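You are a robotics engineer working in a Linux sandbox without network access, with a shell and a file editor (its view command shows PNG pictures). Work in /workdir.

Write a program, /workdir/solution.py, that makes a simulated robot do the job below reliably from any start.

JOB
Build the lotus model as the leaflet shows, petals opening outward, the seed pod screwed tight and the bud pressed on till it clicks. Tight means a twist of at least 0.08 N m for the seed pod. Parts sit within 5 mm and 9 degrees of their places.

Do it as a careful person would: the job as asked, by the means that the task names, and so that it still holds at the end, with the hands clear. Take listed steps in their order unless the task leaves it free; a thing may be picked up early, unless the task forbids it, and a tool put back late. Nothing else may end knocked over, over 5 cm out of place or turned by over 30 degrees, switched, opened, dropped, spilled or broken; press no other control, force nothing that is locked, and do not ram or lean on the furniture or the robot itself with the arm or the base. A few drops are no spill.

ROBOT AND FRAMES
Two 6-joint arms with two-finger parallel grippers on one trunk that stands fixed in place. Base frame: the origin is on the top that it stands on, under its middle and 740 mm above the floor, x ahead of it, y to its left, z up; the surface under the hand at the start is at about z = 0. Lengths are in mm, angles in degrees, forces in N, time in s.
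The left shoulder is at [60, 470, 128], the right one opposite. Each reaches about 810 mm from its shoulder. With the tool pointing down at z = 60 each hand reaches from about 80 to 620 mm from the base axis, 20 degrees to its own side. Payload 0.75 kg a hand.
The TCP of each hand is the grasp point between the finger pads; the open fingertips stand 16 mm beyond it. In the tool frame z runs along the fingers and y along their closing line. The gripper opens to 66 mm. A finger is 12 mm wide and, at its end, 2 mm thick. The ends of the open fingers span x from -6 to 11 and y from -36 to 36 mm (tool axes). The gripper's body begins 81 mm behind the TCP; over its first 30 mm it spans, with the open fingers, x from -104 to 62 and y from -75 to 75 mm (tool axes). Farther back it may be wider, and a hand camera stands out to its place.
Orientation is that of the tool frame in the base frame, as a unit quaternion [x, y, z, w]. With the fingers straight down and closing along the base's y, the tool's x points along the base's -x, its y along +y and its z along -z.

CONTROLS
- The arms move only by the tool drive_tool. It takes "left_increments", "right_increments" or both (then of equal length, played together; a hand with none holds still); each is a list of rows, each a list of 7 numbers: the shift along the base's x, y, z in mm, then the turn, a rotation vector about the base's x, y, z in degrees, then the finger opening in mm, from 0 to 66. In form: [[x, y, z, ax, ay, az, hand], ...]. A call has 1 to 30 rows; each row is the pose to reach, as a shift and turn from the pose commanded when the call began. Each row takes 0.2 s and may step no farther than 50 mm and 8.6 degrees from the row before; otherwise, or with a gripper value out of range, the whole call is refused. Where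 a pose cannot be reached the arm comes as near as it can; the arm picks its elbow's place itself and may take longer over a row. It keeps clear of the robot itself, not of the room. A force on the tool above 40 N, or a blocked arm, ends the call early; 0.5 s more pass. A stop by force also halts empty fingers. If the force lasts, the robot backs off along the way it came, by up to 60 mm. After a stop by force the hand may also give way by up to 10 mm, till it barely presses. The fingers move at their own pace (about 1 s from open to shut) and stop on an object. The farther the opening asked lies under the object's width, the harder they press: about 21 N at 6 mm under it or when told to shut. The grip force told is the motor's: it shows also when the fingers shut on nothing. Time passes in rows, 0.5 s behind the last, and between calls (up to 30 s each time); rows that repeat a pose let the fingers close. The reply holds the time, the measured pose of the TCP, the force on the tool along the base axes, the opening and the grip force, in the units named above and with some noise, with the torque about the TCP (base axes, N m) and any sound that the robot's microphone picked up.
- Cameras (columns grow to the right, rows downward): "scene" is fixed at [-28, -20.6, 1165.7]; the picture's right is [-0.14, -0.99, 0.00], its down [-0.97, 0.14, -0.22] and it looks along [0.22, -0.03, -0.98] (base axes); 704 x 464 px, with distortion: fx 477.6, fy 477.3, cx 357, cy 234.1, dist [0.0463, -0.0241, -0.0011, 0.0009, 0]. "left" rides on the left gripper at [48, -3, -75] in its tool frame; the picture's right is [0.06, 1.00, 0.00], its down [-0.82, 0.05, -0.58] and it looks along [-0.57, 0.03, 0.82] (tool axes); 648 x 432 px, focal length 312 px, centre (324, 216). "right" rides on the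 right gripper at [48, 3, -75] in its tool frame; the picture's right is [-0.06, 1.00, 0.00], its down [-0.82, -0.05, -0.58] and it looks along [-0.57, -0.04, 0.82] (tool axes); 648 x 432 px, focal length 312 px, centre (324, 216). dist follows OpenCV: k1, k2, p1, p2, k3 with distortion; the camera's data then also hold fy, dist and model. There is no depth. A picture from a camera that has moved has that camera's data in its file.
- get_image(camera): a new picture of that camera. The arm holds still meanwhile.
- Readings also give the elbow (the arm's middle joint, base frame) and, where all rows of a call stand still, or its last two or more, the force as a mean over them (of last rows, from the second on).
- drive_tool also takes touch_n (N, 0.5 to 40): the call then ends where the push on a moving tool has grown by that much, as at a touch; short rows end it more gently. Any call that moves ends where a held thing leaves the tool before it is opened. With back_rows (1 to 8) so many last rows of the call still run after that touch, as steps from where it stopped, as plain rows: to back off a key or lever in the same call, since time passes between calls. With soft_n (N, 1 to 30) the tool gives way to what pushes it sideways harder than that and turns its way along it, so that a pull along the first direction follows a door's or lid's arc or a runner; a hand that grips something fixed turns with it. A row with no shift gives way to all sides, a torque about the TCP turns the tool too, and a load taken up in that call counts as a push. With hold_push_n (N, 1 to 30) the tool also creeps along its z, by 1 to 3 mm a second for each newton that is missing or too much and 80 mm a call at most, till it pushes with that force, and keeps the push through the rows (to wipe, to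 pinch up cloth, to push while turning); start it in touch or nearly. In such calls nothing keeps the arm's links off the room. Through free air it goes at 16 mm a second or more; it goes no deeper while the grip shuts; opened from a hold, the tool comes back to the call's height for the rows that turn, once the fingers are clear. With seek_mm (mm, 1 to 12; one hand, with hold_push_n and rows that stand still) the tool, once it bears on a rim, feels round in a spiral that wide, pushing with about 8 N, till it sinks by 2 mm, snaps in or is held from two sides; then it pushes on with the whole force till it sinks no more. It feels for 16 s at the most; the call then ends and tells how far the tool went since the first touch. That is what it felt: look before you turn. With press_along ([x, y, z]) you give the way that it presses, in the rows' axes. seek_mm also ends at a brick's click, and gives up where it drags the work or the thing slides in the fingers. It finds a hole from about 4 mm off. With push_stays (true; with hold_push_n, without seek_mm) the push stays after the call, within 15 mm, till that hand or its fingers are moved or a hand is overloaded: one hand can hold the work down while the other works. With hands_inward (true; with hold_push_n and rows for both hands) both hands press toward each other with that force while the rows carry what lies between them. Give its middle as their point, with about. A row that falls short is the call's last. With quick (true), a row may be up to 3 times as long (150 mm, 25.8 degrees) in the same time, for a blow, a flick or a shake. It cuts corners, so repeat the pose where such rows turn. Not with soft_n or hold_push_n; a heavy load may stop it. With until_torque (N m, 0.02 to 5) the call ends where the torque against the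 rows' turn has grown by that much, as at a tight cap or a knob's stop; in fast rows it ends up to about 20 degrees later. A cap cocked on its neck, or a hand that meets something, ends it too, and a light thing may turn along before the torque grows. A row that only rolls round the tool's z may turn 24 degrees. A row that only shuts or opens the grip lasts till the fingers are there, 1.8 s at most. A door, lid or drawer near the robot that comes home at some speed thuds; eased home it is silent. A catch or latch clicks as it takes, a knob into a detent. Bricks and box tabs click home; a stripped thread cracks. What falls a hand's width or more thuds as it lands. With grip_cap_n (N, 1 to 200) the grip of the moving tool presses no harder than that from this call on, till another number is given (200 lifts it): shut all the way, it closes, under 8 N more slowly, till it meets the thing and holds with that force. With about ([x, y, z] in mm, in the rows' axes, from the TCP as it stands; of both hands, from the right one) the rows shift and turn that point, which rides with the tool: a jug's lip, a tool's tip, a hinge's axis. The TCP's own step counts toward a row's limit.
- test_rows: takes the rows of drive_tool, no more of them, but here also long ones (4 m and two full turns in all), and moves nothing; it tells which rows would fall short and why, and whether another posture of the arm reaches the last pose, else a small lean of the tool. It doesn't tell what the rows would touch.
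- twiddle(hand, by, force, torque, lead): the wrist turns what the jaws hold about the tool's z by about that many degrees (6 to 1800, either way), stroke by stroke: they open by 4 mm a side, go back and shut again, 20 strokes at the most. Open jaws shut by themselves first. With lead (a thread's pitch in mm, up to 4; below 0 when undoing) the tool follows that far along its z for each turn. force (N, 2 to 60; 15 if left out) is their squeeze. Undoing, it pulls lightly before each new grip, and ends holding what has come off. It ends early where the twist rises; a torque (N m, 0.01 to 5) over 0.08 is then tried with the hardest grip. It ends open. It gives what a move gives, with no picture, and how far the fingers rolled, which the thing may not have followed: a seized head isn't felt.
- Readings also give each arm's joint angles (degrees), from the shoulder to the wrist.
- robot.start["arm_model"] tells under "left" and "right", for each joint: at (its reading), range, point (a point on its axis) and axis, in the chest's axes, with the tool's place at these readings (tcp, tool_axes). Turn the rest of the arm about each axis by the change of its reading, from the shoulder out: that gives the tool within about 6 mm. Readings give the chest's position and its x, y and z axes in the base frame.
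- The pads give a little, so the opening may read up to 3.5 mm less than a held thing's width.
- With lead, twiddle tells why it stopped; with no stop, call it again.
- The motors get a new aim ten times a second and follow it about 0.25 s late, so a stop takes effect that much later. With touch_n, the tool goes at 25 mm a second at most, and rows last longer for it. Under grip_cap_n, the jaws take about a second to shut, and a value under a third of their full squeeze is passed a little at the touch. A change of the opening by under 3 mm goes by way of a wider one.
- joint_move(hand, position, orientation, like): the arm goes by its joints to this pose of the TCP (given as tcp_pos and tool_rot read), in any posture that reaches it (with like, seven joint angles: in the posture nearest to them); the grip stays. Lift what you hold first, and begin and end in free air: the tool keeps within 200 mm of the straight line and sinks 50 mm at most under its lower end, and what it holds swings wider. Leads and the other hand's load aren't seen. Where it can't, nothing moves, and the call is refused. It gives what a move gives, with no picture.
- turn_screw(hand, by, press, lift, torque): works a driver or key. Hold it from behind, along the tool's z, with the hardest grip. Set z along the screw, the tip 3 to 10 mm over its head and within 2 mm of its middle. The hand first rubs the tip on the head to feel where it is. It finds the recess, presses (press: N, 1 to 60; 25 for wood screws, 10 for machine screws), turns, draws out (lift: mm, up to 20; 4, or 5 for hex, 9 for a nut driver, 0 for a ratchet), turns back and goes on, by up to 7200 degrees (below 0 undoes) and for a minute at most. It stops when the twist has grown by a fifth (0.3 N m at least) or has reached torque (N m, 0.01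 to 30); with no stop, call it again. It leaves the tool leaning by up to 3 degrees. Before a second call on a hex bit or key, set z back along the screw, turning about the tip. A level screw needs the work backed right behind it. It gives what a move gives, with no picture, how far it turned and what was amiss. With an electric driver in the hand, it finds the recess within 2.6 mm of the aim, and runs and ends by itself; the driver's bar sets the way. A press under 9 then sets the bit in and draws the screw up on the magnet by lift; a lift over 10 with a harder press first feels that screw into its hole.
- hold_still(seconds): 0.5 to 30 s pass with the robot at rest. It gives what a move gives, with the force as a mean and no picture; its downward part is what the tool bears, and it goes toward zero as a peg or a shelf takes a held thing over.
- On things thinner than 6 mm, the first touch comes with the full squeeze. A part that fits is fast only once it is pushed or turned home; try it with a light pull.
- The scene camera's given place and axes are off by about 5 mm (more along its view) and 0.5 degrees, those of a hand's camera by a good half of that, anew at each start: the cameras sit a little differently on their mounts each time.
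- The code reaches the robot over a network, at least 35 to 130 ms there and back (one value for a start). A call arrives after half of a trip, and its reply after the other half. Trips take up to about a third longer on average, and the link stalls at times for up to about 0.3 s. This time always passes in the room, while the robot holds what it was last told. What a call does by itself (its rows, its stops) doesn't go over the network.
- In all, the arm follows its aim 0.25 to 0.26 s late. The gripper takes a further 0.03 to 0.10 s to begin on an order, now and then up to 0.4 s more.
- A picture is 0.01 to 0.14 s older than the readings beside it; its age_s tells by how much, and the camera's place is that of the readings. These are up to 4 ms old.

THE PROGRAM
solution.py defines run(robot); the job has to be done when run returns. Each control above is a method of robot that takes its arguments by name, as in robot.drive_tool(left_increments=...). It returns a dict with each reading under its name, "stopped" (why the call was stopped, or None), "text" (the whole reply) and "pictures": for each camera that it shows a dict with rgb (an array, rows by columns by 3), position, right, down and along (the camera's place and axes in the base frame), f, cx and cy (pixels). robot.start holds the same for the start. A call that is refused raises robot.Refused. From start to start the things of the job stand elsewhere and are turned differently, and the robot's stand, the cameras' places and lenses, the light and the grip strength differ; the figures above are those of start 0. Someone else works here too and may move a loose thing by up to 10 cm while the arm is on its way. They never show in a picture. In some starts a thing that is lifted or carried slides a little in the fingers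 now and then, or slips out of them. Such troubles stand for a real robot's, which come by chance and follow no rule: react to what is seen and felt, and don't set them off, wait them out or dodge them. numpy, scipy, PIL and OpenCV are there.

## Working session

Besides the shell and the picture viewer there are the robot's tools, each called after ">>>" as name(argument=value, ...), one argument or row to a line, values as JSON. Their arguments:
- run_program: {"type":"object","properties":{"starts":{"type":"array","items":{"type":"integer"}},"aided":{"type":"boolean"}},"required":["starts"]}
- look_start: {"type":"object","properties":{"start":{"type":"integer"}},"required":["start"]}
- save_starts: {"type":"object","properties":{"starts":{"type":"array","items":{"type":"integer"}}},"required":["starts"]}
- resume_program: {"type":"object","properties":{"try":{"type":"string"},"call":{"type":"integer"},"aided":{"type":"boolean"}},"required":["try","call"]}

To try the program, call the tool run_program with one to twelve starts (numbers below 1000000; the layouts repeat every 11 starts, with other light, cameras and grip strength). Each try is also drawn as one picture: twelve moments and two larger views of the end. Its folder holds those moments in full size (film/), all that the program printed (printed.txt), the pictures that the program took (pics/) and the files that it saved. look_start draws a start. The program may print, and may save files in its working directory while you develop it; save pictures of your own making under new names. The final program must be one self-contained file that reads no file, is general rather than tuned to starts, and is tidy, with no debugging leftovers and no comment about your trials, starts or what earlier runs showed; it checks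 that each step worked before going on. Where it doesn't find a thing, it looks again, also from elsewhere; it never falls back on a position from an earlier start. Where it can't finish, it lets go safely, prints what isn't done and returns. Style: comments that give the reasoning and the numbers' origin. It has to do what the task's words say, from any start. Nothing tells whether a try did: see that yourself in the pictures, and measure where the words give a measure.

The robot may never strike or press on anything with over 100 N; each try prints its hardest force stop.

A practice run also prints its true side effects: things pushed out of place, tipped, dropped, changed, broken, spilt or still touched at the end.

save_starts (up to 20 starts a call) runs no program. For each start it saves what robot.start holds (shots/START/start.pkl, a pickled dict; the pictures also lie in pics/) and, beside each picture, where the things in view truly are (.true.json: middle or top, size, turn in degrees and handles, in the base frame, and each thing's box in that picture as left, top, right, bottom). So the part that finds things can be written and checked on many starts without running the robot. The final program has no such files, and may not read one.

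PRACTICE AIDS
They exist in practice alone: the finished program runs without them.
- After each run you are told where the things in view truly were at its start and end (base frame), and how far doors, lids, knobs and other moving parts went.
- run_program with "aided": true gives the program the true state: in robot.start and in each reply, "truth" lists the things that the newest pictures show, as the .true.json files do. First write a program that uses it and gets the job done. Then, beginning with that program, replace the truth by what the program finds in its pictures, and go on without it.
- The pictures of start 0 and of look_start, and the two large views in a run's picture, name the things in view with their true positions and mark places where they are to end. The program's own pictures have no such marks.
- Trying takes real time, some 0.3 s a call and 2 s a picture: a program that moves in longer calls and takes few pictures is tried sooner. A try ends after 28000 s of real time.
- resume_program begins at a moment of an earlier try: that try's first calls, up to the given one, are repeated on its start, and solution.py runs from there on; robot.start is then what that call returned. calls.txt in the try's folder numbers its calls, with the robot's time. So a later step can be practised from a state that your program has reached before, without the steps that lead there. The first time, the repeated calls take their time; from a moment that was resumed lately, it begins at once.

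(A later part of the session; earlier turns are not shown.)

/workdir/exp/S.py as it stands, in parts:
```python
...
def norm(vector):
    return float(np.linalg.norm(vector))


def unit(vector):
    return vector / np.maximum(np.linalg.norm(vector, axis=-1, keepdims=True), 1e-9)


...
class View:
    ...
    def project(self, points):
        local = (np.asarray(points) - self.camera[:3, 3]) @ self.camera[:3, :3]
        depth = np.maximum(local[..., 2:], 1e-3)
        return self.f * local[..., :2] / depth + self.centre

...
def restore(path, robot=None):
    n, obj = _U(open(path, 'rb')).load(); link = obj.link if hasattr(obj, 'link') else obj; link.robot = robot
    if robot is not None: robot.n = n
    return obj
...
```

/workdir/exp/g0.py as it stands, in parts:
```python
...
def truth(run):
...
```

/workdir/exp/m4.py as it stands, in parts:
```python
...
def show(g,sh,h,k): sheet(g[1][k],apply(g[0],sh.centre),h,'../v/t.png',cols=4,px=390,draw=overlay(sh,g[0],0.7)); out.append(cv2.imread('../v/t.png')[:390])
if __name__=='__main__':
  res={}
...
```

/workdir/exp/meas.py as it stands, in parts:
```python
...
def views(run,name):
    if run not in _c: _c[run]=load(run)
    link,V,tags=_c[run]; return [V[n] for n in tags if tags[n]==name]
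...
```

```bash
cd /workdir && cat dev.py build.py exp/g0.py exp/c1.py exp/c2.py exp/e6.py exp/dry.py; cat exp/meas.py
```

```text
# ======================= development only
import pickle as _pk, time as _time, os as _os, traceback as _tb
np.set_printoptions(precision=2, suppress=True, linewidth=170)
_REC = None
def DEBUG(tag, *a, **k):
    t = '%4d %5.0f' % (_REC.n, _REC.t) if _REC else ''
    print(t, tag, *[np.round(x, 2) if isinstance(x, (float, np.floating)) else x for x in a], *['%s=%s' % (n, np.round(v, 2) if isinstance(v, (float, np.floating)) else v) for n, v in k.items()], flush=True)
class Recorder:
    def __init__(s, robot):
        global _REC
        s._r = robot; s.start = robot.start; s.Refused = robot.Refused; s.n = 0; s.t = robot.start.get('time', 0); _REC = s
        s._f = open('rec.pkl', 'wb'); _pk.dump(robot.start, s._f); s.truth = robot.start.get('truth'); s.seen = set(robot.start)
    def __getattr__(s, name):
        def f(**kw):
            r = getattr(s._r, name)(**kw); s.n += 1; s.t = r.get('time', s.t); s.truth = r.get('truth', s.truth)
            o = {k: v for k, v in r.items() if k != 'text'}
            if 'pictures' in o: o['pictures'] = {c: dict(p, rgb=cv2.imencode('.png', p['rgb'], [cv2.IMWRITE_PNG_COMPRESSION, 1])[1]) for c, p in o['pictures'].items()}
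            _pk.dump((name, kw, o), s._f); s._f.flush()
            extra = {k: v for k, v in r.items() if k not in s.seen and k not in ('taken', 'truth', 'pictures') and 'allow a turn' not in k and 'mean force' not in k and 'so far' not in k}
            if extra or r['stopped']: DEBUG('   reply', name, r['stopped'], extra)
            return r
        return f
def checkpoint(name, obj):
    _publish()
    link = obj.link if hasattr(obj, 'link') else obj; r = link.robot; link.robot = None
    _pk.dump((_REC.n, obj), open(name + '.ck', 'wb')); link.robot = r; DEBUG('checkpoint', name)
class _U(_pk.Unpickler):
    def find_class(s, m, n): return globals()[n] if n in globals() and isinstance(globals()[n], type) else super().find_class(m, n)
def restore(path, robot=None):
    n, obj = _U(open(path, 'rb')).load(); link = obj.link if hasattr(obj, 'link') else obj; link.robot = robot
    if robot is not None: robot.n = n
    return obj
import sys as _sys, types as _types
def _publish():
    m = _sys.modules.setdefault('S', _types.ModuleType('S'))
    for k, v in list(globals().items()):
        if isinstance(v, type) and v.__module__ in (__name__, 'S'): v.__module__ = 'S'; setattr(m, k, v)

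def records(run):
    f = open('/workdir/runs/%s/rec.pkl' % run, 'rb'); start = _pk.load(f)
    def gen():
        while True:
            try: name, kw, r = _pk.load(f)
            except EOFError: return
            yield name, kw, r
    return start, gen()
def unpack(r):
    if 'pictures' in r: r = dict(r, pictures={c: dict(p, rgb=cv2.imdecode(p['rgb'], 1)) for c, p in r['pictures'].items()})
    return r
class Replay:
    class Refused(Exception): pass
    def __init__(s, run): s.start, s.g = records(run); s.n = 0
    def __getattr__(s, name):
        def f(**kw):
            n, k, r = next(s.g); s.n += 1
            assert n == name, (s.n, n, name)
            return unpack(r)
        return f
def all_views(run, link, first=0, skip=0):
    """views of a recorded run with the calibration of link; dict call number -> View"""
    start, g = records(run); out = {}
    for a in link.arms: a.read(start)
    for n, (name, kw, r) in enumerate(g, first + 1):
        if 'left_tcp_pos' in r:
            for a in link.arms: a.read(r)
        if name == 'get_image' and kw['camera'] != 'scene' and n > skip:
            a = link.arms[HANDS.index(kw['camera'])]; out[n] = View(a, unpack(r)['pictures'][a.name]); out[n].truth = r.get('truth')
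            out[n].tools = [b.tool for b in link.arms]; out[n].openings = [b.opening for b in link.arms]
    return out

class Fake:
    """replays the first n calls of a run, then moves ideally and repeats the last picture"""
    class Refused(Exception): pass
    def __init__(s, run, n): s.rp = Replay(run); s.start = s.rp.start; s.left = n; s.last = s.start; s.pic = dict(s.start['pictures'])
    def __getattr__(s, name):
        def f(**kw):
            if s.left > 0:
                s.left -= 1; r = getattr(s.rp, name)(**kw)
                if 'left_tcp_pos' in r: s.last = r
                return r
            if name == 'get_image': return dict(stopped=None, pictures=s.pic)
            r = dict(s.last); r['stopped'] = None
            for h in HANDS:
                rows = kw.get(h + '_increments')
                if rows:
                    sh = np.array([60, 470 if h == 'left' else -470, 128.]); j = np.array(r[h + '_joint angles'])[READ_SLOTS] * READ_SIGNS[h]; T0 = chain(sh, j)[0]; prev = T0
                    for row in rows:
                        T = nudged(T0, np.array(row[:6])); d = twist_between(prev, T); prev = T
                        assert norm(d[:3]) <= 50 and norm(d[3:]) <= 8.6, d
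                        j = unchain(sh, T, j)
                    q = np.zeros(7); q[READ_SLOTS] = j * READ_SIGNS[h]
                    r.update({h + '_joint angles': list(q), h + '_tcp_pos': list(T[:3, 3]), h + '_tool_rot': list(Rotation.from_matrix(T[:3, :3]).as_quat()), h + '_opening': rows[-1][6]})
                    r['time'] += 0.2 * len(rows) + 0.5
            s.last = r; return r
        return f
import sys, glob, re
src=''.join(open(f).read() for f in sorted(glob.glob('/workdir/src/*.py')))
arg=sys.argv[1] if len(sys.argv)>1 else None
if arg=='final':
    src=re.sub(r'(?m)^\s*(DEBUG|CHECKPOINT)\(.*\n','',src)
    open('/workdir/solution.py','w').write(src.rstrip()+'\n')
else:
    dev=src+open('/workdir/dev.py').read()
    open('/workdir/exp/S.py','w').write(dev)
    if arg: open('/workdir/solution.py','w').write(dev+open(arg).read())
import sys; sys.path.insert(0,'/workdir/exp')
from S import *
import pickle
def load(run):
    link=restore('/workdir/runs/%s/cal.ck'%run); V=all_views(run,link); tags=pickle.load(open('/workdir/runs/%s/tags.pkl'%run,'rb'))
    return link,V,tags
def sheet(views,at,half_mm,out,cols=6,px=260,draw=None,labels=None):
    tiles=[]
    for k,v in enumerate(views):
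        c=v.project(np.array(at,float)); d=((np.array(at)-v.camera[:3,3])@v.camera[:3,2]); h=half_mm*v.f/d
        up=v.project(np.array(at,float)+[0,0,5])-c; a=math.atan2(up[0],-up[1])
        if norm(up)<0.5*5*v.f/d*0.3: a=math.pi
        s=px/2/h; R=np.array([[math.cos(a),math.sin(a)],[-math.sin(a),math.cos(a)]])*s
        M=np.c_[R,px/2-R@c]
        t=cv2.warpAffine(v.rgb,M,(px,px),flags=cv2.INTER_CUBIC)
        if draw: draw(t,lambda p:v.project(p)@M[:,:2].T+M[:,2],v)
        cv2.putText(t,str(labels[k] if labels else k),(3,14),0,0.5,(255,0,0),1)
        tiles.append(t)
    while len(tiles)%cols: tiles.append(np.zeros_like(tiles[0]))
    im=np.vstack([np.hstack(tiles[i:i+cols]) for i in range(0,len(tiles),cols)])
    cv2.imwrite(out,im[...,::-1])
def truth(run):
    st,g=records(run); seen={}
    def add(ts):
        for t in ts or []: seen.setdefault((t['name'],round(t['centre'][0]/8),round(t['centre'][1]/8)) if 'petal' in t['name'] else t['name'],t)
    add(st.get('truth'))
    for n,(name,kw,r) in enumerate(g):
        if n>62: break
        add(r.get('truth'))
    return list(seen.values())
from g0 import *
import S
S.ARM_SPREAD[6:9]=1.5
for s in sys.argv[1:]:
    link=restore('/workdir/runs/009_start%s/raw.ck'%s); S.DEBUG=lambda *a,**k:print(s,k['errors'][:,[0,1,2,6,7,8,9,10]].ravel().round(1),k['n'],round(k['px'],2),(k['per']>10).sum())
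    link.pts=calibrate(link.arms,link.views); pickle.dump((63,link),open('/workdir/runs/009_start%s/cal.ck'%s,'wb'))
from g0 import *
import collections
C=collections.defaultdict(list); W=[]
for s in range(11,22):
    run='009_start%d'%s; link=restore('/workdir/runs/%s/cal.ck'%run); tr=truth(run)
    st=[t for t in tr if 'stalk' in t['name']][0]['centre']
    for arm in link.arms:
        vs=[v for v in link.views if v.arm is arm]
        px=np.concatenate([v.rgb[5:130:5,::5].reshape(-1,3) for v in vs]).astype(float); l=np.log(px+5); u=l[:,0]-l[:,1]; w=l[:,2]-l[:,1]
        m=(abs(u+0.06)<0.17)&(abs(w)<0.2)&(px.max(1)>45)&(px.max(1)<240); white=np.median(px[m],0); W.append(white)
        def samp(name,P):
            P=np.array(P,float)
            for v in vs:
                q=v.project(P); e=v.camera[:3,3]; it=inverse(v.tool)
                ok=(q>3).all(1)&(q<[644,428]).all(1)&(unit(e-P)[:,2]>0.6)&~fingers(62).hides(apply(it,e),apply(it,P))
                c=v.rgb[q[ok,1].astype(int),q[ok,0].astype(int)]; l=np.log(c/white+0.05); C[name]+=list(np.c_[l[:,0]-l[:,1],l[:,2]-l[:,1],l[:,1],c.min(1)])
        for t in tr:
            c=np.array(t['centre']); n=t['name']; ring=lambda r,z:[c+flat(a)*r+Z*z for a in range(0,360,30)]
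            if 'stem' in n: samp('stem',ring(22,35.6))
            if 'leaf' in n: samp('leaf',ring(28,16))
            if 'base' in n: samp('base',ring(50,13))
            if 'ring' in n: samp('ring',ring(12,5))
            if 'stalk' in n: samp('wood',[(st[0]-110+a,st[1]+90+b,8) for a in (-20,0,20) for b in (0,30)]+[(st[0]-120+a,st[1]+600+b,8) for a in (-20,0,20) for b in (0,30)]); samp('table',[(x,y,0) for x in (100,580) for y in (-450,-250,-150,250,450)])
            if 'petal' in n and c[2]<4:
                k=n.split()[0]; R=spin(Z*(t['yaw']))@spin(Y*t['tilt']); sh=SHAPES[k]
                if t['tilt'] in (42,67):
                    best=None
                    for yaw in range(0,360,10):
                        R=spin(Z*yaw)@spin(Y*t['tilt']); T=pose(c-R@sh.centre,R); P=apply(T,BLADES[k].spine[[10,30,60,80]]); sc=0
                        for v in vs:
                            q=v.project(P)
                            if (q>3).all() and (q<[644,135]).all(): cc=v.rgb[q[:,1].astype(int),q[:,0].astype(int)].astype(float); sc+=(cc[2:,0]-cc[2:,1]).sum()+cc[:2,0].sum()
                        if best is None or sc>best[0]: best=(sc,T)
                    if best[0]>0:
                        for i in (15,35,55,75): samp(k+str(i),apply(best[1],BLADES[k].spine[[i]]))
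print(np.array(W).astype(int).tolist())
for k in sorted(C): a=np.array(C[k]); print('%-8s'%k,len(a),*[np.percentile(a[:,i],[5,20,50,80,95]) for i in range(3)],(a[:,3]>235).mean().round(2))
def run(robot):
    robot = Recorder(robot); link = Link(robot)
    link.views = survey(link); checkpoint('raw', link)
import runpy,sys,os
os.makedirs('/tmp/dry',exist_ok=True); os.chdir('/tmp/dry')
g=runpy.run_path('/workdir/solution.py'); g['run'](g['Fake'](sys.argv[1],int(sys.argv[2])))
from g0 import *
from scipy.optimize import least_squares
from scipy.ndimage import gaussian_filter1d
def prof(v,px,n,R,step=0.25):
    if not hasattr(v,'lab'): v.lab=cv2.cvtColor(v.rgb.astype(np.float32)/255,cv2.COLOR_RGB2LAB)
    s=np.arange(-R-1.5,R+1.51,step); t=n[:,::-1]*[1,-1]; acc=0
    for k in (-1,0,1):
        q=(px+k*t)[:,None]+s[None,:,None]*n[:,None]
        acc=acc+cv2.remap(v.lab,q[...,0].astype(np.float32),q[...,1].astype(np.float32),cv2.INTER_CUBIC,borderMode=cv2.BORDER_REPLICATE)/3
    g=gaussian_filter1d(acc,0.6/step,axis=1,order=1)/step
    m=np.linalg.norm(g,axis=2); k=int(1.5/step)
    return s[k:-k],m[:,k:-k]
def edges(v,shape,T,R,spacing=1.5,kinds=(0,1,2),keep=None):
    eye=apply(inverse(T),v.camera[:3,3]); p,a,kind=shape.outline(eye,spacing)
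    ok=np.isin(kind,kinds)
    if keep is not None: ok&=keep(p,kind)
    p,a,kind=p[ok],a[ok],kind[ok]
    P=apply(T,p); A=a@T[:3,:3].T; px=v.project(P); d=v.project(P+0.1*A)-px
    tang=v.project(P+0.1*np.cross(A,unit(P-v.camera[:3,3])))-px; n=unit(tang[:,::-1]*[1,-1]); n*=np.sign((n*d).sum(1))[:,None]; sc=(n*d).sum(1)/0.1
    ok=(px>4).all(1)&(px<[644,428]).all(1)
    if ok.sum()<3: return None
    p,a,px,n,sc,kind=p[ok],a[ok],px[ok],n[ok],sc[ok],kind[ok]
    s,m=prof(v,px,n,R); w=m*np.exp(-0.5*(s/(R*0.7))**2)
    pk=np.zeros_like(m,bool); pk[:,1:-1]=(m[:,1:-1]>m[:,:-2])&(m[:,1:-1]>=m[:,2:])
    i=(w*pk).argmax(1); r=np.arange(len(i)); good=(m[r,i]>2.0)&pk[r,i]; i=np.clip(i,1,len(s)-2)
    off=s[i]+0.25*0.5*(m[r,i-1]-m[r,i+1])/np.minimum(m[r,i-1]-2*m[r,i]+m[r,i+1],-1e-6)
    return p[good],a[good],(off/sc)[good],sc[good],kind[good]
def fit_all(make,x,sig,groups,Rs=(8,6,4,3,2,2,1.5,1.5),extra=None,kinds=(0,1,2),keep=None,verbose=True,vs=0.3):
    """groups: list of [T, views, pose sigma(6), nominal T]; shape params x"""
    x=np.array(x,float); x0=x.copy(); sig=np.array(sig,float)*np.ones(len(x)); T0=[g[0].copy() for g in groups]
    for it,R in enumerate(Rs):
        sh=make(x); allv=np.concatenate([sh.ends.reshape(-1,3)]+sh.marks); 
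        D=[]
        for k in range(len(x)):
            y=x.copy(); y[k]+=0.01; s2=make(y); D.append((np.concatenate([s2.ends.reshape(-1,3)]+s2.marks)-allv)/0.01)
        D=np.array(D).reshape(len(x),len(allv),3)
        # dense sample of edges for interpolation of derivative
        ne=len(sh.ends); idx=np.arange(2*ne).reshape(-1,2); o=2*ne; L=[idx]
        for mk in sh.marks: ii=o+np.arange(len(mk)); L.append(np.c_[ii,np.roll(ii,-1)]); o+=len(mk)
        idx=np.vstack(L); ln=np.linalg.norm(allv[idx[:,0]]-allv[idx[:,1]],axis=1); cnt=np.ceil(ln/0.4).astype(int)+1
        e=np.repeat(np.arange(len(idx)),cnt); u=np.concatenate([np.linspace(0,1,c) for c in cnt])[:,None]
        tree=cKDTree(allv[idx[e,0]]*(1-u)+allv[idx[e,1]]*u)
        nv=sum(len(g[1]) for g in groups); n=len(x)+6*len(groups)+3*nv; H=np.zeros((n,n)); b=np.zeros(n); res=[]; vi=0
        for gi,g in enumerate(groups):
            T=g[0]
            for v in g[1]:
                c=len(x)+6*len(groups)+3*vi; vi+=1
                if not hasattr(v,'dt'): v.dt=np.zeros(3)
                H[c:c+3,c:c+3]+=np.eye(3)/vs**2; b[c:c+3]-=v.dt/vs**2
                r=edges(v,sh,shifted(T,v.dt),R,kinds=kinds,keep=keep)
                if r is None or len(r[0])==0: continue
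                p,a,off,sc,kind=r; j=tree.query(p)[1]; dp=D[:,idx[e[j],0]]*(1-u[j])+D[:,idx[e[j],1]]*u[j]
                A=a@T[:3,:3].T; J=np.zeros((len(p),n)); J[:,:len(x)]=np.einsum('kni,ni->nk',dp,a)*(it>1)
                J[:,len(x)+6*gi:len(x)+6*gi+6]=np.c_[A,np.cross(p@T[:3,:3].T,A)*RAD]; J[:,c:c+3]=A
                w=sc**2/(1+(off*sc/(R/4))**2)/max(1,R/2)**2; H+=J.T@(J*w[:,None]); b+=J.T@(w*off); res.append(off*sc)
            s=1/np.array(g[2],float)**2; c=len(x)+6*gi; H[c:c+6,c:c+6]+=np.diag(s); b[c:c+6]+=s*twist_between(T,T0[gi])
        H[:len(x),:len(x)]+=np.diag(1/sig**2); b[:len(x)]+=(x0-x)/sig**2
        if extra is not None: H[:len(x),:len(x)]+=extra.T@extra; b[:len(x)]-=extra.T@extra@x
        st=np.linalg.solve(H,b); x+=st[:len(x)]; vi=0
        for gi,g in enumerate(groups):
            g[0]=nudged(g[0],st[len(x)+6*gi:len(x)+6*gi+6])
            for v in g[1]: c=len(x)+6*len(groups)+3*vi; vi+=1; v.dt=v.dt+st[c:c+3]
        res=np.concatenate(res)
    if verbose:
        print('n',len(res),'med px',np.median(abs(res)).round(2),'x',x.round(2).tolist())
        for g in groups: print('  at',g[0][:3,3],'z',g[0][:3,2].round(3),'yaw',round(heading(g[0][:3,0]),1),'view sd',np.std([v.dt for v in g[1]],0))
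    return x
def overlay(shape,T,spacing=1.0):
    def draw(t,proj,v):
        T2=shifted(T,getattr(v,'dt',0)); p,a,k=shape.outline(apply(inverse(T2),v.camera[:3,3]),spacing)
        for q,kk in zip(proj(apply(T2,p)),k):
            if 0<=q[0]<t.shape[1]-1 and 0<=q[1]<t.shape[0]-1: t[int(q[1]+.5),int(q[0]+.5)]=[(255,0,0),(0,0,255),(0,255,255)][kk]
    return draw
_c={}
def views(run,name):
    if run not in _c: _c[run]=load(run)
    link,V,tags=_c[run]; return [V[n] for n in tags if tags[n]==name]
def up(at,yaw=0): return pose(at,spin(Z*yaw))
def rect(r,ang,a,b,z): return apply(turned(Z,ang),[(r-a/2,-b/2,z),(r+a/2,-b/2,z),(r+a/2,b/2,z),(r-a/2,b/2,z)])
```

View /workdir/start0/pics/000_scene.png

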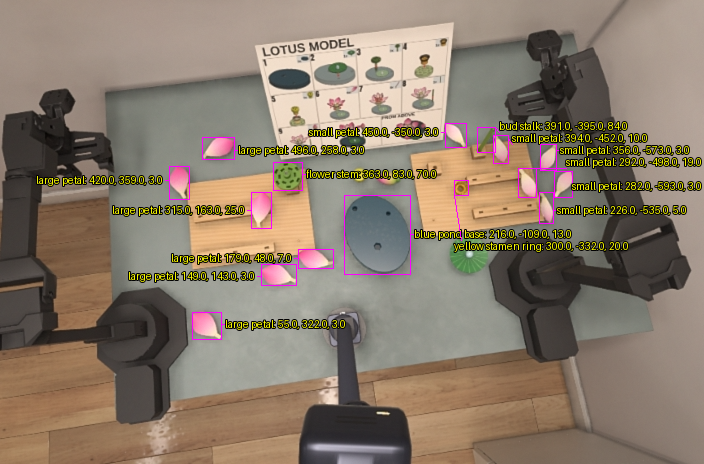

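```bash
cd /workdir && cat exp/m10.py; ls v | tail -50; export OMP_NUM_THREADS=1 OPENBLAS_NUM_THREADS=1; cat > exp/p0.py <<'E'
from g0 import *
for s in range(11,22):
    tr=truth('009_start%d'%s); print('L',s%11)
    for t in sorted(tr,key=lambda t:t['name']): print('   ',t['name'][:14],t['centre'],t.get('yaw'),t.get('tilt'),t['size'] if s==11 else '',end=';')
    print()
E
python3 exp/p0.py
```

```text
from g0 import *
rows=[]
for run in ('008_start0','008_start2','008_start6'):
    link=restore('/workdir/runs/%s/cal.ck'%run)
    gx,gy=np.meshgrid(np.arange(660,60,-1.),np.arange(760,-800,-1.),indexing='ij'); P=np.stack([gx,gy,gx*0+8],-1); best=np.zeros(gx.shape); im=np.zeros(gx.shape+(3,),np.uint8)
    for v in link.views:
        q=v.project(P).astype(np.float32); d=P-v.camera[:3,3]; w=(-unit(d)[...,2])**3/np.linalg.norm(d,axis=-1)
        fing=(q[...,1]>125+np.maximum(0,(200-np.minimum(q[...,0],648-q[...,0]))*0.15))&((abs(q[...,0]-324)>70+(q[...,1]-150)*0.3))
        w*=(q[...,0]>0)&(q[...,0]<647)&(q[...,1]>0)&(q[...,1]<431)&~fing
        m=w>best; best[m]=w[m]; im[m]=cv2.remap(v.rgb,q[...,0],q[...,1],cv2.INTER_LINEAR)[m]
    for x in range(100,660,100): cv2.line(im,(0,660-x),(1560,660-x),(255,0,0)); cv2.putText(im,str(x),(0,660-x),0,.4,(255,255,0))
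    for y in range(-700,760,100): cv2.line(im,(760-y,0),(760-y,600),(255,0,0)); cv2.putText(im,str(y),(760-y,12),0,.4,(255,255,0))
    rows.append(im[...,::-1])
cv2.imwrite('../v/a.png',np.vstack(rows))
a.png
b.png
g_bud.png
g_large.png
g_leaf.png
g_pod.png
g_small.png
g_stalk.png
g_stem.png
h.png
h_base.png
h_hand.png
h_leaf.png
h_ring.png
h_small.png
h_stemlow.png
i_base.png
i_ring.png
leaf0.png
m0.png
m1.png
m2.png
t.png
L 0
    blue pond base [216.0, -109.0, 13.0] 16.0 0 [200.0, 152.0, 26.0];    bud stalk [391.0, -395.0, 84.0] -90.0 0 [10.0, 10.0, 143.0];    flower stem [363.0, 83.0, 70.0] -90.0 0 [65.0, 65.0, 116.0];    large petal [179.0, 48.0, 7.0] 43.0 48 [65.0, 50.0, 61.0];    large petal [496.0, 258.0, 3.0] -68.0 42 [65.0, 50.0, 61.0];    large petal [315.0, 163.0, 25.0] -19.0 35 [65.0, 50.0, 61.0];    large petal [420.0, 359.0, 3.0] 1.0 43 [65.0, 50.0, 61.0];    large petal [56.0, 322.0, 3.0] 43.0 42 [65.0, 50.0, 61.0];    large petal [150.0, 143.0, 3.0] 65.0 42 [65.0, 50.0, 61.0];    small petal [394.0, -452.0, 10.0] -171.0 61 [31.0, 33.0, 74.0];    small petal [450.0, -350.0, 3.0] 29.0 67 [31.0, 33.0, 74.0];    small petal [226.0, -535.0, 5.0] 142.0 68 [31.0, 33.0, 74.0];    small petal [291.0, -498.0, 19.0] -112.0 84 [31.0, 33.0, 74.0];    small petal [281.0, -593.0, 3.0] -42.0 67 [31.0, 33.0, 74.0];    small petal [356.0, -574.0, 3.0] 142.0 67 [31.0, 33.0, 74.0];    yellow stamen  [300.0, -332.0, 20.0] 25.0 0 [36.0, 36.0, 24.0];
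L 1
    blue pond base [315.0, 46.0, 13.0] -89.0 0 ;    bud stalk [441.0, -245.0, 84.0] -90.0 0 ;    flower stem [415.0, 285.0, 66.0] -96.0 0 ;    large petal [357.0, 527.0, 7.0] -68.0 37 ;    large petal [368.0, 402.0, 25.0] 37.0 35 ;    large petal [188.0, 388.0, 3.0] -119.0 42 ;    large petal [552.0, 416.0, 3.0] -69.0 42 ;    large petal [209.0, 496.0, 6.0] -29.0 39 ;    large petal [123.0, 35.0, 3.0] -4.0 42 ;    round lotus le [525.0, -287.0, 33.0] -95.0 0 ;    small petal [482.0, -39.0, 3.0] -34.0 67 ;    small petal [326.0, -440.0, 3.0] -34.0 67 ;    small petal [477.0, -198.0, 9.0] 154.0 59 ;    small petal [425.0, -138.0, 32.0] 157.0 61 ;    small petal [395.0, -241.0, 18.0] -102.0 81 ;    small petal [464.0, -369.0, 10.0] 138.0 61 ;    yellow stamen  [166.0, -320.0, 12.0] 25.0 0 ;
L 2
    blue pond base [307.0, -27.0, 13.0] -90.0 0 ;    bud stalk [441.0, -345.0, 84.0] -90.0 0 ;    flower stem [183.0, -22.0, 58.0] -92.0 0 ;    large petal [177.0, 359.0, 3.0] -17.0 42 ;    large petal [287.0, 116.0, 11.0] -115.0 42 ;    large petal [124.0, 161.0, 3.0] -10.0 42 ;    large petal [432.0, 385.0, 11.0] 118.0 44 ;    large petal [480.0, 97.0, 3.0] 93.0 43 ;    large petal [164.0, 284.0, 3.0] -166.0 42 ;    small petal [341.0, -516.0, 3.0] 82.0 67 ;    small petal [288.0, -189.0, 11.0] -81.0 60 ;    small petal [206.0, -460.0, 3.0] 85.0 67 ;    small petal [278.0, -494.0, 3.0] -4.0 67 ;    small petal [399.0, -358.0, 11.0] 86.0 67 ;    small petal [492.0, -396.0, 7.0] -176.0 61 ;    yellow stamen  [98.0, -210.0, 12.0] -4.0 0 ;
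L 3
    blue pond base [293.0, 44.0, 13.0] -87.0 0 ;    bud stalk [441.0, -245.0, 84.0] -90.0 0 ;    flower stem [461.0, 124.0, 58.0] -115.0 0 ;    large petal [210.0, 390.0, 7.0] 26.0 38 ;    large petal [194.0, 282.0, 3.0] -74.0 42 ;    large petal [366.0, 216.0, 11.0] -33.0 43 ;    large petal [325.0, 556.0, 3.0] 107.0 42 ;    large petal [340.0, 327.0, 18.0] 166.0 55 ;    large petal [456.0, 538.0, 3.0] 70.0 42 ;    small petal [461.0, 12.0, 3.0] 143.0 67 ;    small petal [446.0, -401.0, 3.0] -158.0 67 ;    small petal [249.0, -111.0, 11.0] -158.0 68 ;    small petal [189.0, -247.0, 3.0] 78.0 67 ;    small petal [435.0, -283.0, 11.0] -4.0 67 ;    small petal [493.0, -278.0, 3.0] 100.0 67 ;    yellow stamen  [472.0, -52.0, 12.0] -151.0 0 ;
L 4
    blue pond base [375.0, 80.0, 13.0] 176.0 0 ;    bud stalk [441.0, -245.0, 84.0] -90.0 0 ;    flower stem [413.0, 233.0, 70.0] -90.0 0 ;    large petal [325.0, 460.0, 11.0] 109.0 42 ;    large petal [166.0, 239.0, 3.0] -129.0 42 ;    large petal [320.0, 222.0, 11.0] -56.0 42 ;    large petal [445.0, 458.0, 11.0] 73.0 42 ;    large petal [165.0, 346.0, 3.0] 36.0 42 ;    large petal [486.0, 307.0, 3.0] 65.0 42 ;    round lotus le [523.0, -235.0, 33.0] 130.0 0 ;    small petal [367.0, -442.0, 3.0] 69.0 67 ;    small petal [226.0, -236.0, 6.0] 106.0 75 ;    small petal [435.0, -203.0, 11.0] -38.0 67 ;    small petal [217.0, -57.0, 3.0] 159.0 67 ;    small petal [220.0, -328.0, 6.0] 173.0 75 ;    small petal [236.0, -131.0, 7.0] 58.0 76 ;    yellow stamen  [326.0, -201.0, 20.0] -127.0 0 ;
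L 5
    blue pond base [274.0, 93.0, 13.0] 175.0 0 ;    bud stalk [441.0, -245.0, 84.0] -90.0 0 ;    flower stem [463.0, 104.0, 58.0] 78.0 0 ;    large petal [200.0, 556.0, 3.0] 62.0 42 ;    large petal [412.0, 233.0, 31.0] 151.0 34 ;    large petal [388.0, 321.0, 21.0] 0.0 60 ;    large petal [489.0, 373.0, 6.0] -8.0 49 ;    large petal [323.0, 590.0, 3.0] 33.0 42 ;    large petal [204.0, 341.0, 3.0] -145.0 42 ;    round lotus le [413.0, -86.0, 41.0] -86.0 0 ;    small petal [462.0, -409.0, 3.0] -53.0 67 ;    small petal [217.0, -327.0, 3.0] 71.0 67 ;    small petal [338.0, -406.0, 3.0] -5.0 67 ;    small petal [187.0, -174.0, 3.0] 175.0 67 ;    small petal [312.0, -72.0, 10.0] -133.0 59 ;    small petal [488.0, -325.0, 6.0] -25.0 75 ;    yellow stamen  [523.0, -211.0, 12.0] 122.0 0 ;
L 6
    blue pond base [328.0, -40.0, 13.0] -90.0 0 ;    bud stalk [441.0, -345.0, 84.0] -90.0 0 ;    flower stem [495.0, 368.0, 58.0] -153.0 0 ;    large petal [187.0, 118.0, 3.0] -100.0 42 ;    large petal [237.0, 455.0, 3.0] 179.0 42 ;    large petal [433.0, 56.0, 3.0] -13.0 42 ;    large petal [126.0, 299.0, 3.0] -23.0 42 ;    large petal [409.0, 431.0, 6.0] 98.0 49 ;    large petal [425.0, 257.0, 11.0] 83.0 42 ;    round lotus le [196.0, -204.0, 33.0] -170.0 0 ;    small petal [448.0, -164.0, 9.0] -128.0 60 ;    small petal [199.0, -77.0, 3.0] 148.0 67 ;    small petal [341.0, -289.0, 11.0] -136.0 67 ;    small petal [204.0, -334.0, 3.0] -78.0 67 ;    small petal [449.0, -457.0, 10.0] -163.0 61 ;    small petal [380.0, -501.0, 7.0] 109.0 61 ;    yellow stamen  [522.0, -314.0, 12.0] -90.0 0 ;
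L 7
    blue pond base [393.0, 66.0, 13.0] -3.0 0 ;    bud stalk [441.0, -245.0, 84.0] -90.0 0 ;    flower stem [413.0, 233.0, 70.0] -90.0 0 ;    large petal [530.0, 561.0, 3.0] 119.0 42 ;    large petal [531.0, 376.0, 3.0] 134.0 42 ;    large petal [337.0, 201.0, 10.0] -101.0 43 ;    large petal [334.0, 601.0, 3.0] 75.0 42 ;    large petal [396.0, 349.0, 18.0] 19.0 55 ;    large petal [200.0, 380.0, 3.0] -120.0 42 ;    small petal [313.0, -240.0, 11.0] -88.0 67 ;    small petal [226.0, 48.0, 3.0] 122.0 67 ;    small petal [498.0, -225.0, 6.0] -169.0 63 ;    small petal [333.0, -166.0, 11.0] -179.0 67 ;    small petal [212.0, -369.0, 6.0] 29.0 62 ;    small petal [198.0, -201.0, 3.0] -61.0 67 ;    yellow stamen  [231.0, -290.0, 16.0] 21.0 24 ;
L 8
    blue pond base [375.0, 59.0, 13.0] -19.0 0 ;    bud stalk [441.0, -245.0, 84.0] -90.0 0 ;    flower stem [454.0, 504.0, 58.0] -89.0 0 ;    large petal [341.0, 593.0, 3.0] -58.0 42 ;    large petal [300.0, 386.0, 41.0] 0.0 3 ;    large petal [330.0, 277.0, 11.0] -85.0 42 ;    large petal [197.0, 283.0, 3.0] -127.0 42 ;    large petal [202.0, 376.0, 3.0] -154.0 42 ;    large petal [459.0, 222.0, 9.0] -135.0 35 ;    round lotus le [190.0, -77.0, 33.0] -98.0 0 ;    small petal [203.0, 68.0, 3.0] -23.0 67 ;    small petal [211.0, -286.0, 3.0] -55.0 67 ;    small petal [402.0, -94.0, 12.0] -26.0 68 ;    small petal [387.0, -396.0, 8.0] 72.0 60 ;    small petal [272.0, -400.0, 3.0] -34.0 67 ;    small petal [393.0, -291.0, 19.0] 105.0 82 ;    yellow stamen  [593.0, -286.0, 12.0] -87.0 0 ;
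L 9
    blue pond base [340.0, -36.0, 13.0] -91.0 0 ;    bud stalk [441.0, -345.0, 84.0] -90.0 0 ;    flower stem [512.0, 284.0, 58.0] -164.0 0 ;    large petal [187.0, 214.0, 3.0] 82.0 42 ;    large petal [298.0, 143.0, 11.0] -7.0 42 ;    large petal [232.0, 395.0, 4.0] -105.0 45 ;    large petal [601.0, 328.0, 3.0] -84.0 42 ;    large petal [177.0, 107.0, 3.0] 103.0 42 ;    large petal [418.0, 263.0, 11.0] 50.0 42 ;    round lotus le [411.0, -227.0, 45.0] -90.0 0 ;    small petal [276.0, -237.0, 11.0] 144.0 67 ;    small petal [314.0, -157.0, 21.0] 65.0 53 ;    small petal [425.0, -444.0, 11.0] -92.0 67 ;    small petal [503.0, -346.0, 3.0] -5.0 67 ;    small petal [339.0, -532.0, 3.0] 33.0 67 ;    small petal [222.0, -434.0, 3.0] -90.0 67 ;    yellow stamen  [567.0, -321.0, 12.0] 157.0 0 ;
L 10
    blue pond base [355.0, 0.0, 13.0] -87.0 0 ;    bud stalk [441.0, -295.0, 84.0] -90.0 0 ;    flower stem [368.0, 186.0, 66.0] -172.0 0 ;    large petal [592.0, 357.0, 3.0] 114.0 42 ;    large petal [299.0, 364.0, 12.0] -92.0 45 ;    large petal [221.0, 47.0, 3.0] 99.0 42 ;    large petal [487.0, 518.0, 3.0] 159.0 42 ;    large petal [471.0, 360.0, 9.0] 125.0 35 ;    large petal [263.0, 154.0, 11.0] -122.0 43 ;    small petal [321.0, -280.0, 13.0] 112.0 116 ;    small petal [183.0, -160.0, 3.0] 66.0 67 ;    small petal [446.0, -465.0, 3.0] -85.0 67 ;    small petal [490.0, -56.0, 3.0] 143.0 67 ;    small petal [295.0, -223.0, 11.0] -134.0 67 ;    small petal [212.0, -227.0, 7.0] 2.0 62 ;    yellow stamen  [188.0, -327.0, 12.0] -77.0 0 ;
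```

```bash
cd /workdir/exp && export OMP_NUM_THREADS=1 OPENBLAS_NUM_THREADS=1; cat > m11.py <<'E'
from g0 import *
def mosaic(views,z=8,x0=660,x1=20,y0=700,y1=-700,s=1.0):
    gx,gy=np.meshgrid(np.arange(x0,x1,-1/s),np.arange(y0,y1,-1/s),indexing='ij'); P=np.stack([gx,gy,gx*0+z],-1); best=np.zeros(gx.shape); im=np.zeros(gx.shape+(3,),np.uint8)
    for v in views:
        q=v.project(P).astype(np.float32); d=P-v.camera[:3,3]; w=(-unit(d)[...,2])**3/np.linalg.norm(d,axis=-1)
        fing=(q[...,1]>125+np.maximum(0,(200-np.minimum(q[...,0],648-q[...,0]))*0.15))&((abs(q[...,0]-324)>70+(q[...,1]-150)*0.3))
        w*=(q[...,0]>0)&(q[...,0]<647)&(q[...,1]>0)&(q[...,1]<431)&~fing
        m=w>best; best[m]=w[m]; im[m]=cv2.remap(v.rgb,q[...,0],q[...,1],cv2.INTER_LINEAR)[m]
    return im
if __name__=='__main__':
    rows=[]
    for s in sys.argv[1:]:
        link=restore('/workdir/runs/009_start%s/cal.ck'%s); im=mosaic(link.views); cv2.putText(im,'L%d'%(int(s)%11),(5,25),0,.8,(255,0,0),2); rows.append(im[...,::-1])
    cv2.imwrite('../v/a.png',np.vstack(rows))
E
python3 m11.py 11 12 13; cp ../v/a.png ../v/b.png; python3 - <<'E'
from g0 import *
link=restore('/workdir/runs/009_start12/cal.ck')
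t=[cv2.resize(v.rgb[...,::-1],None,fx=.5,fy=.5,interpolation=cv2.INTER_AREA) for v in link.views]
cv2.imwrite('../v/a.png',np.vstack([np.hstack(t[i:i+5]) for i in range(0,30,5)]))
E
```

```text
(no output)
```

View /workdir/v/b.png

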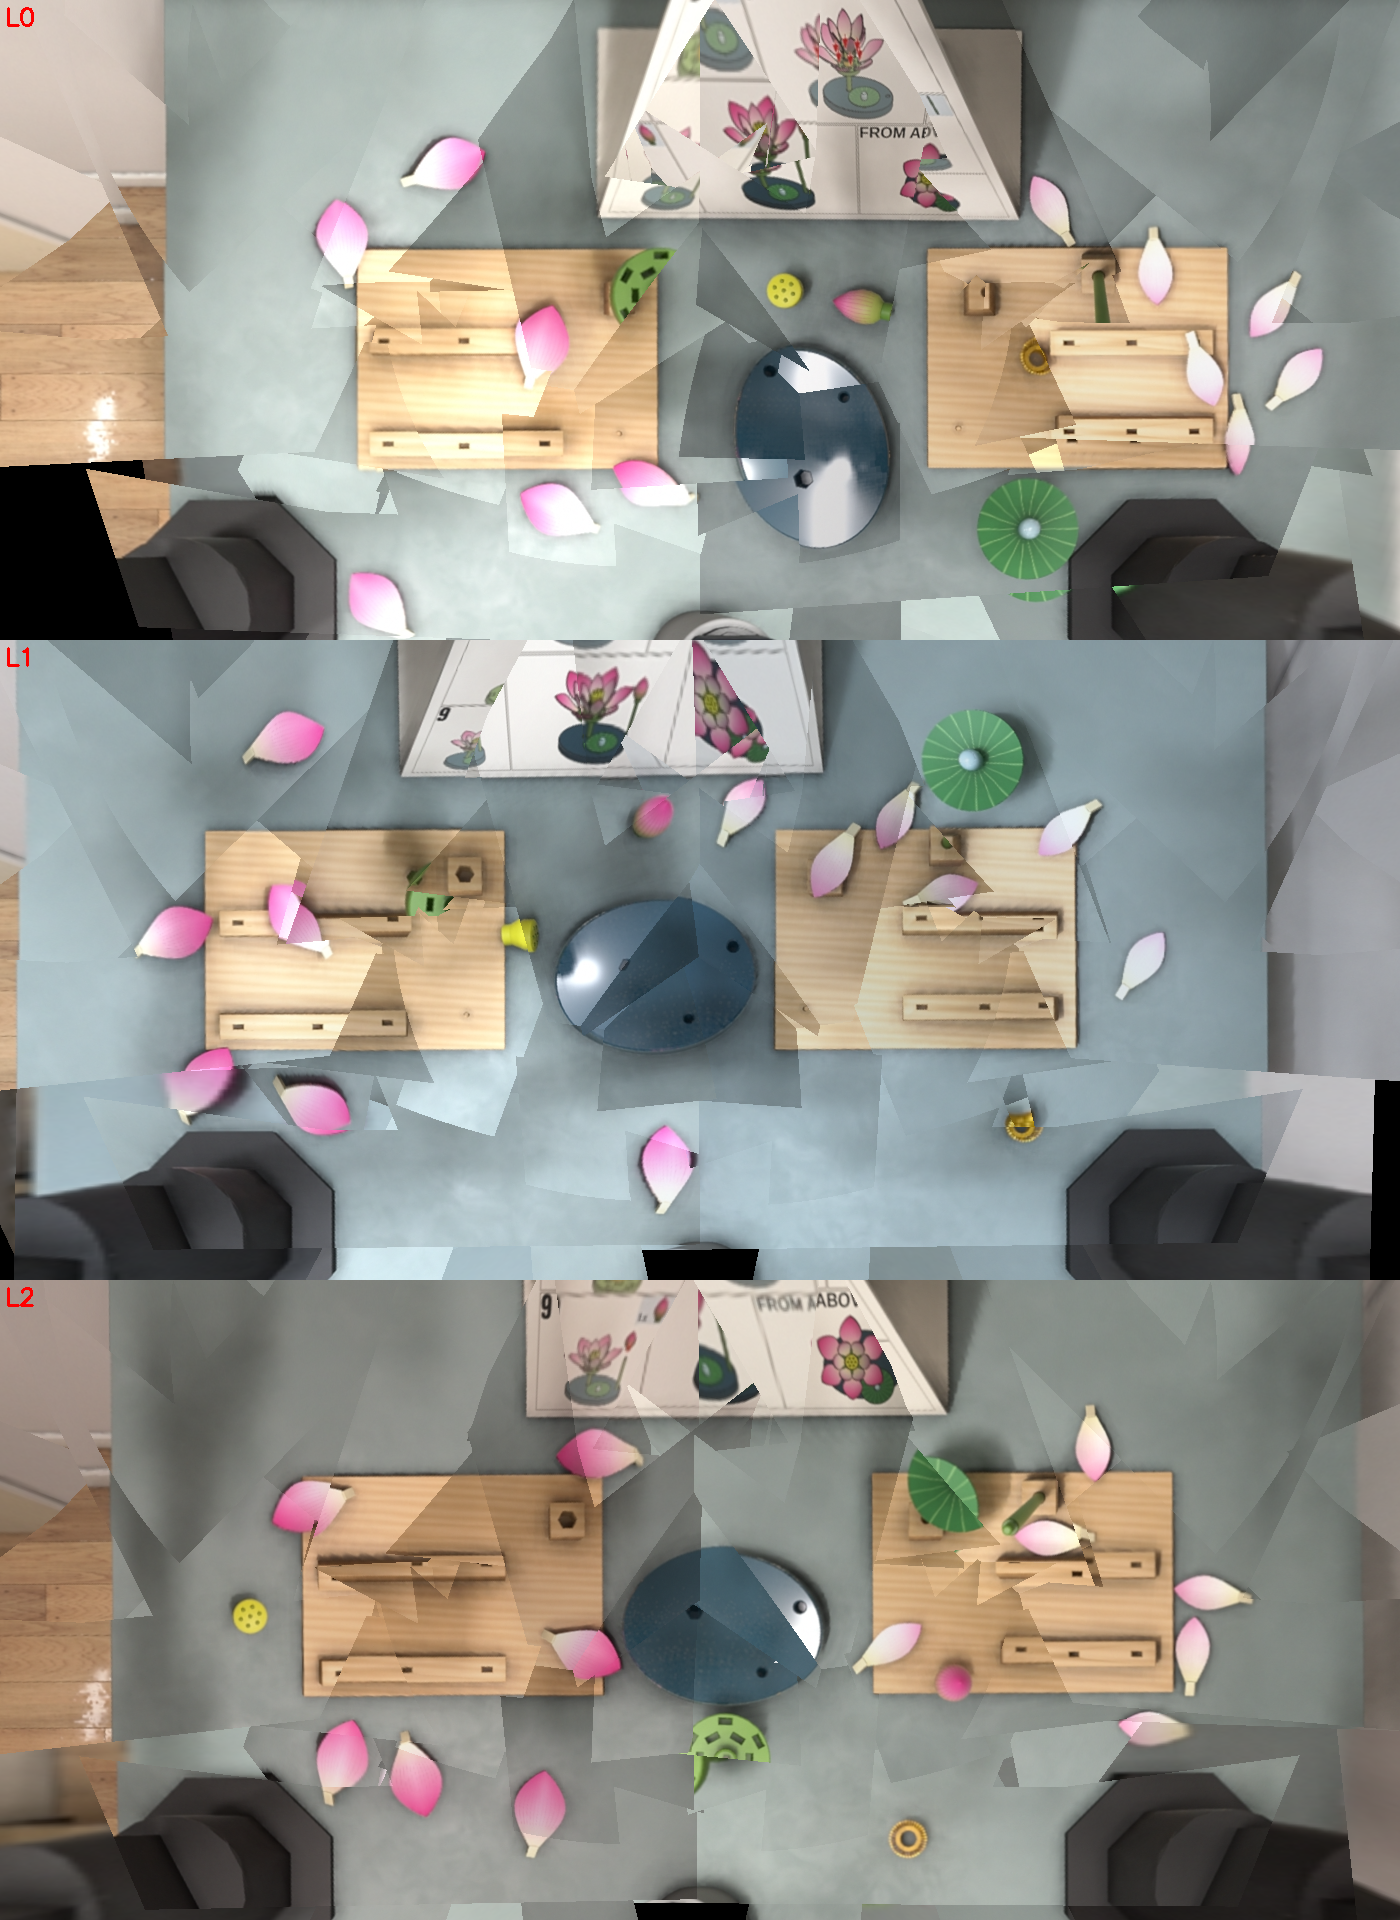

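View /workdir/v/a.png

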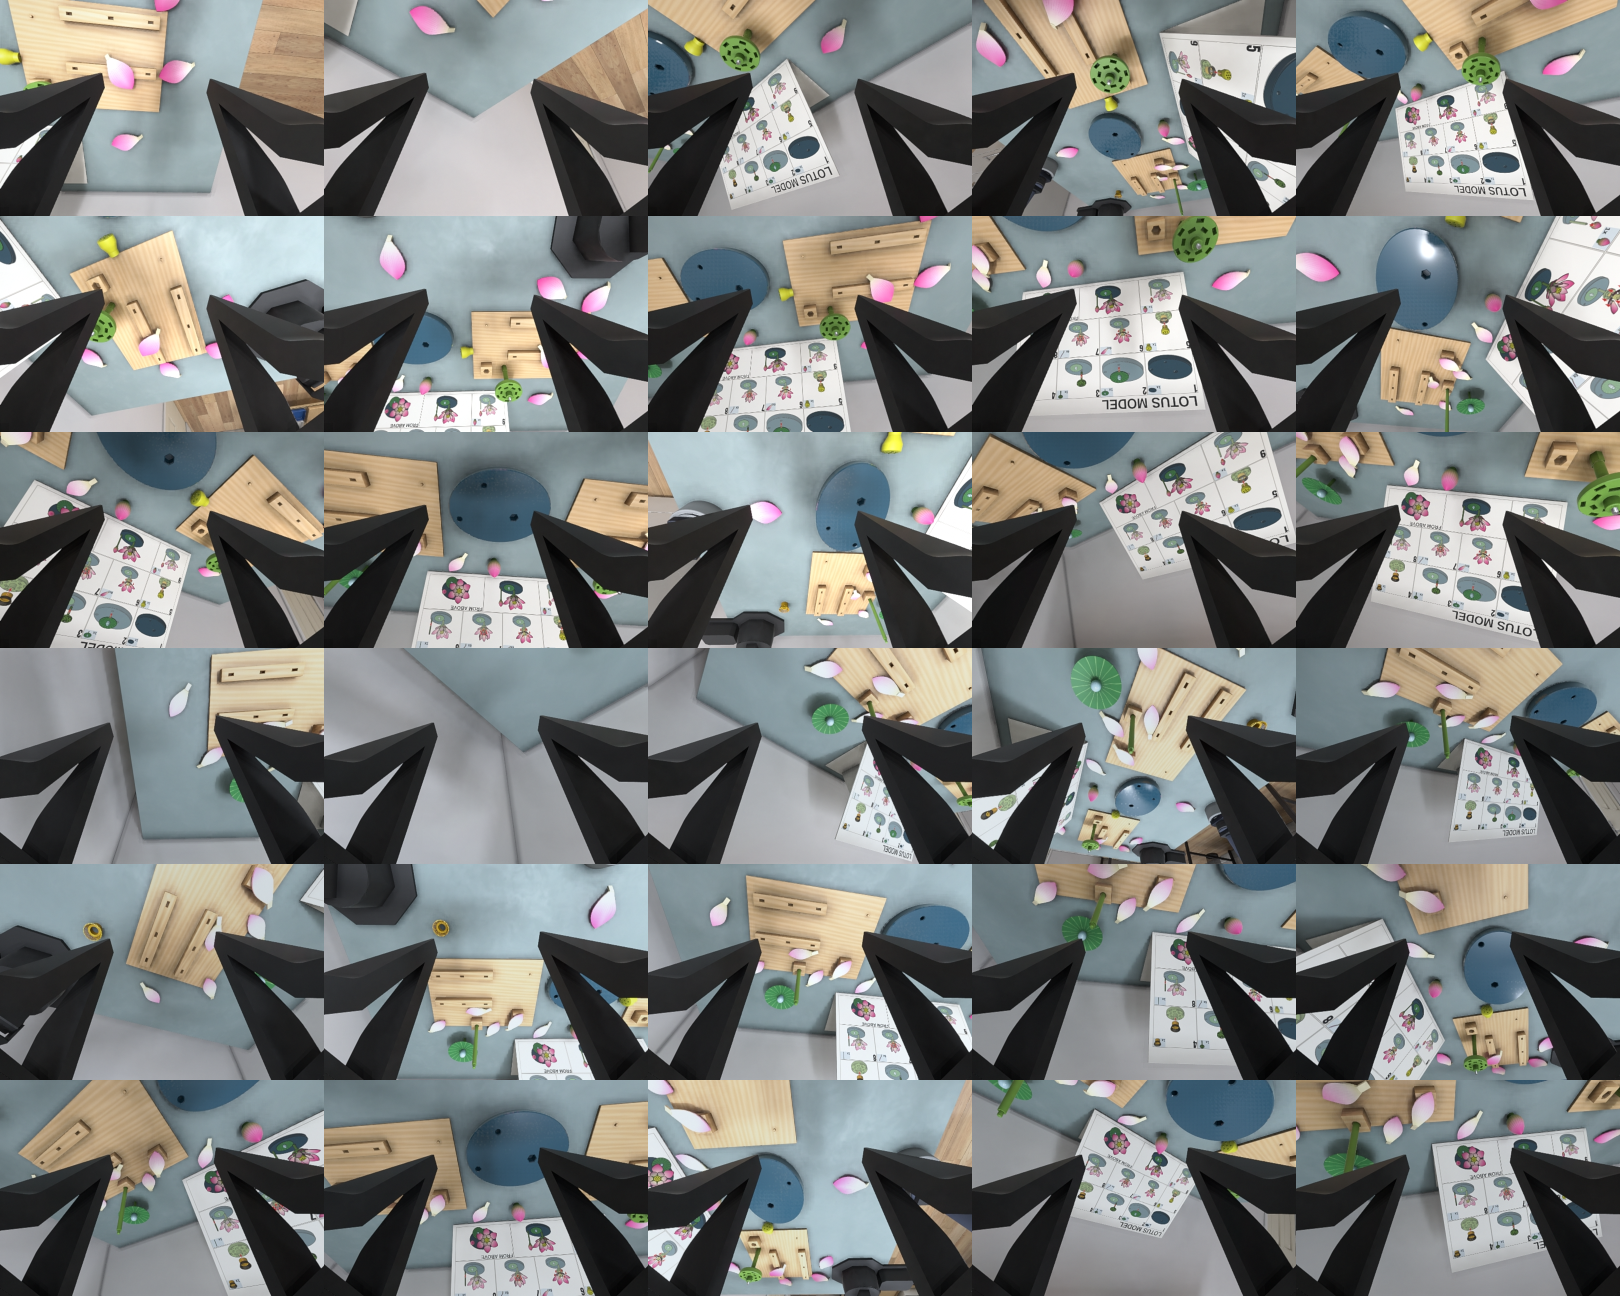

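```bash
cd /workdir/exp && export OMP_NUM_THREADS=1 OPENBLAS_NUM_THREADS=1; cat > c3.py <<'E'
from g0 import *
def ramp(x,a,b): return np.clip((x-a)/(b-a),0,1)
def white_of(vs):
    px=np.concatenate([v.rgb[5:130:5,::5].reshape(-1,3) for v in vs]).astype(float); l=np.log(px+5); u=l[:,0]-l[:,1]; w=l[:,2]-l[:,1]
    m=(abs(u+0.06)<0.17)&(abs(w)<0.2)&(px.max(1)>45)&(px.max(1)<240); return np.median(px[m],0)
rows=[]
for s,k in [(11,0),(11,20),(12,19),(14,20),(13,22),(17,20),(19,20),(21,5)]:
    link=restore('/workdir/runs/009_start%d/cal.ck'%s); v=link.views[k]; W=white_of([x for x in link.views if x.arm is v.arm])
    l=np.log(cv2.resize(v.rgb,None,fx=.6,fy=.6,interpolation=cv2.INTER_AREA)/W+0.05); u=l[...,0]-l[...,1]; w=l[...,2]-l[...,1]; L=l[...,1]
    g=lambda a:np.repeat((a*255).astype(np.uint8)[...,None],3,2)
    rows.append(np.hstack([cv2.resize(v.rgb,None,fx=.6,fy=.6,interpolation=cv2.INTER_AREA)[...,::-1],g(ramp(u+w,-.2,.3)),g(ramp(u,-.3,.3)),g(ramp(w,-.3,.3))])[:190])
cv2.imwrite('../v/a.png',np.vstack(rows))
E
python3 c3.py
```

```text
(no output)
```

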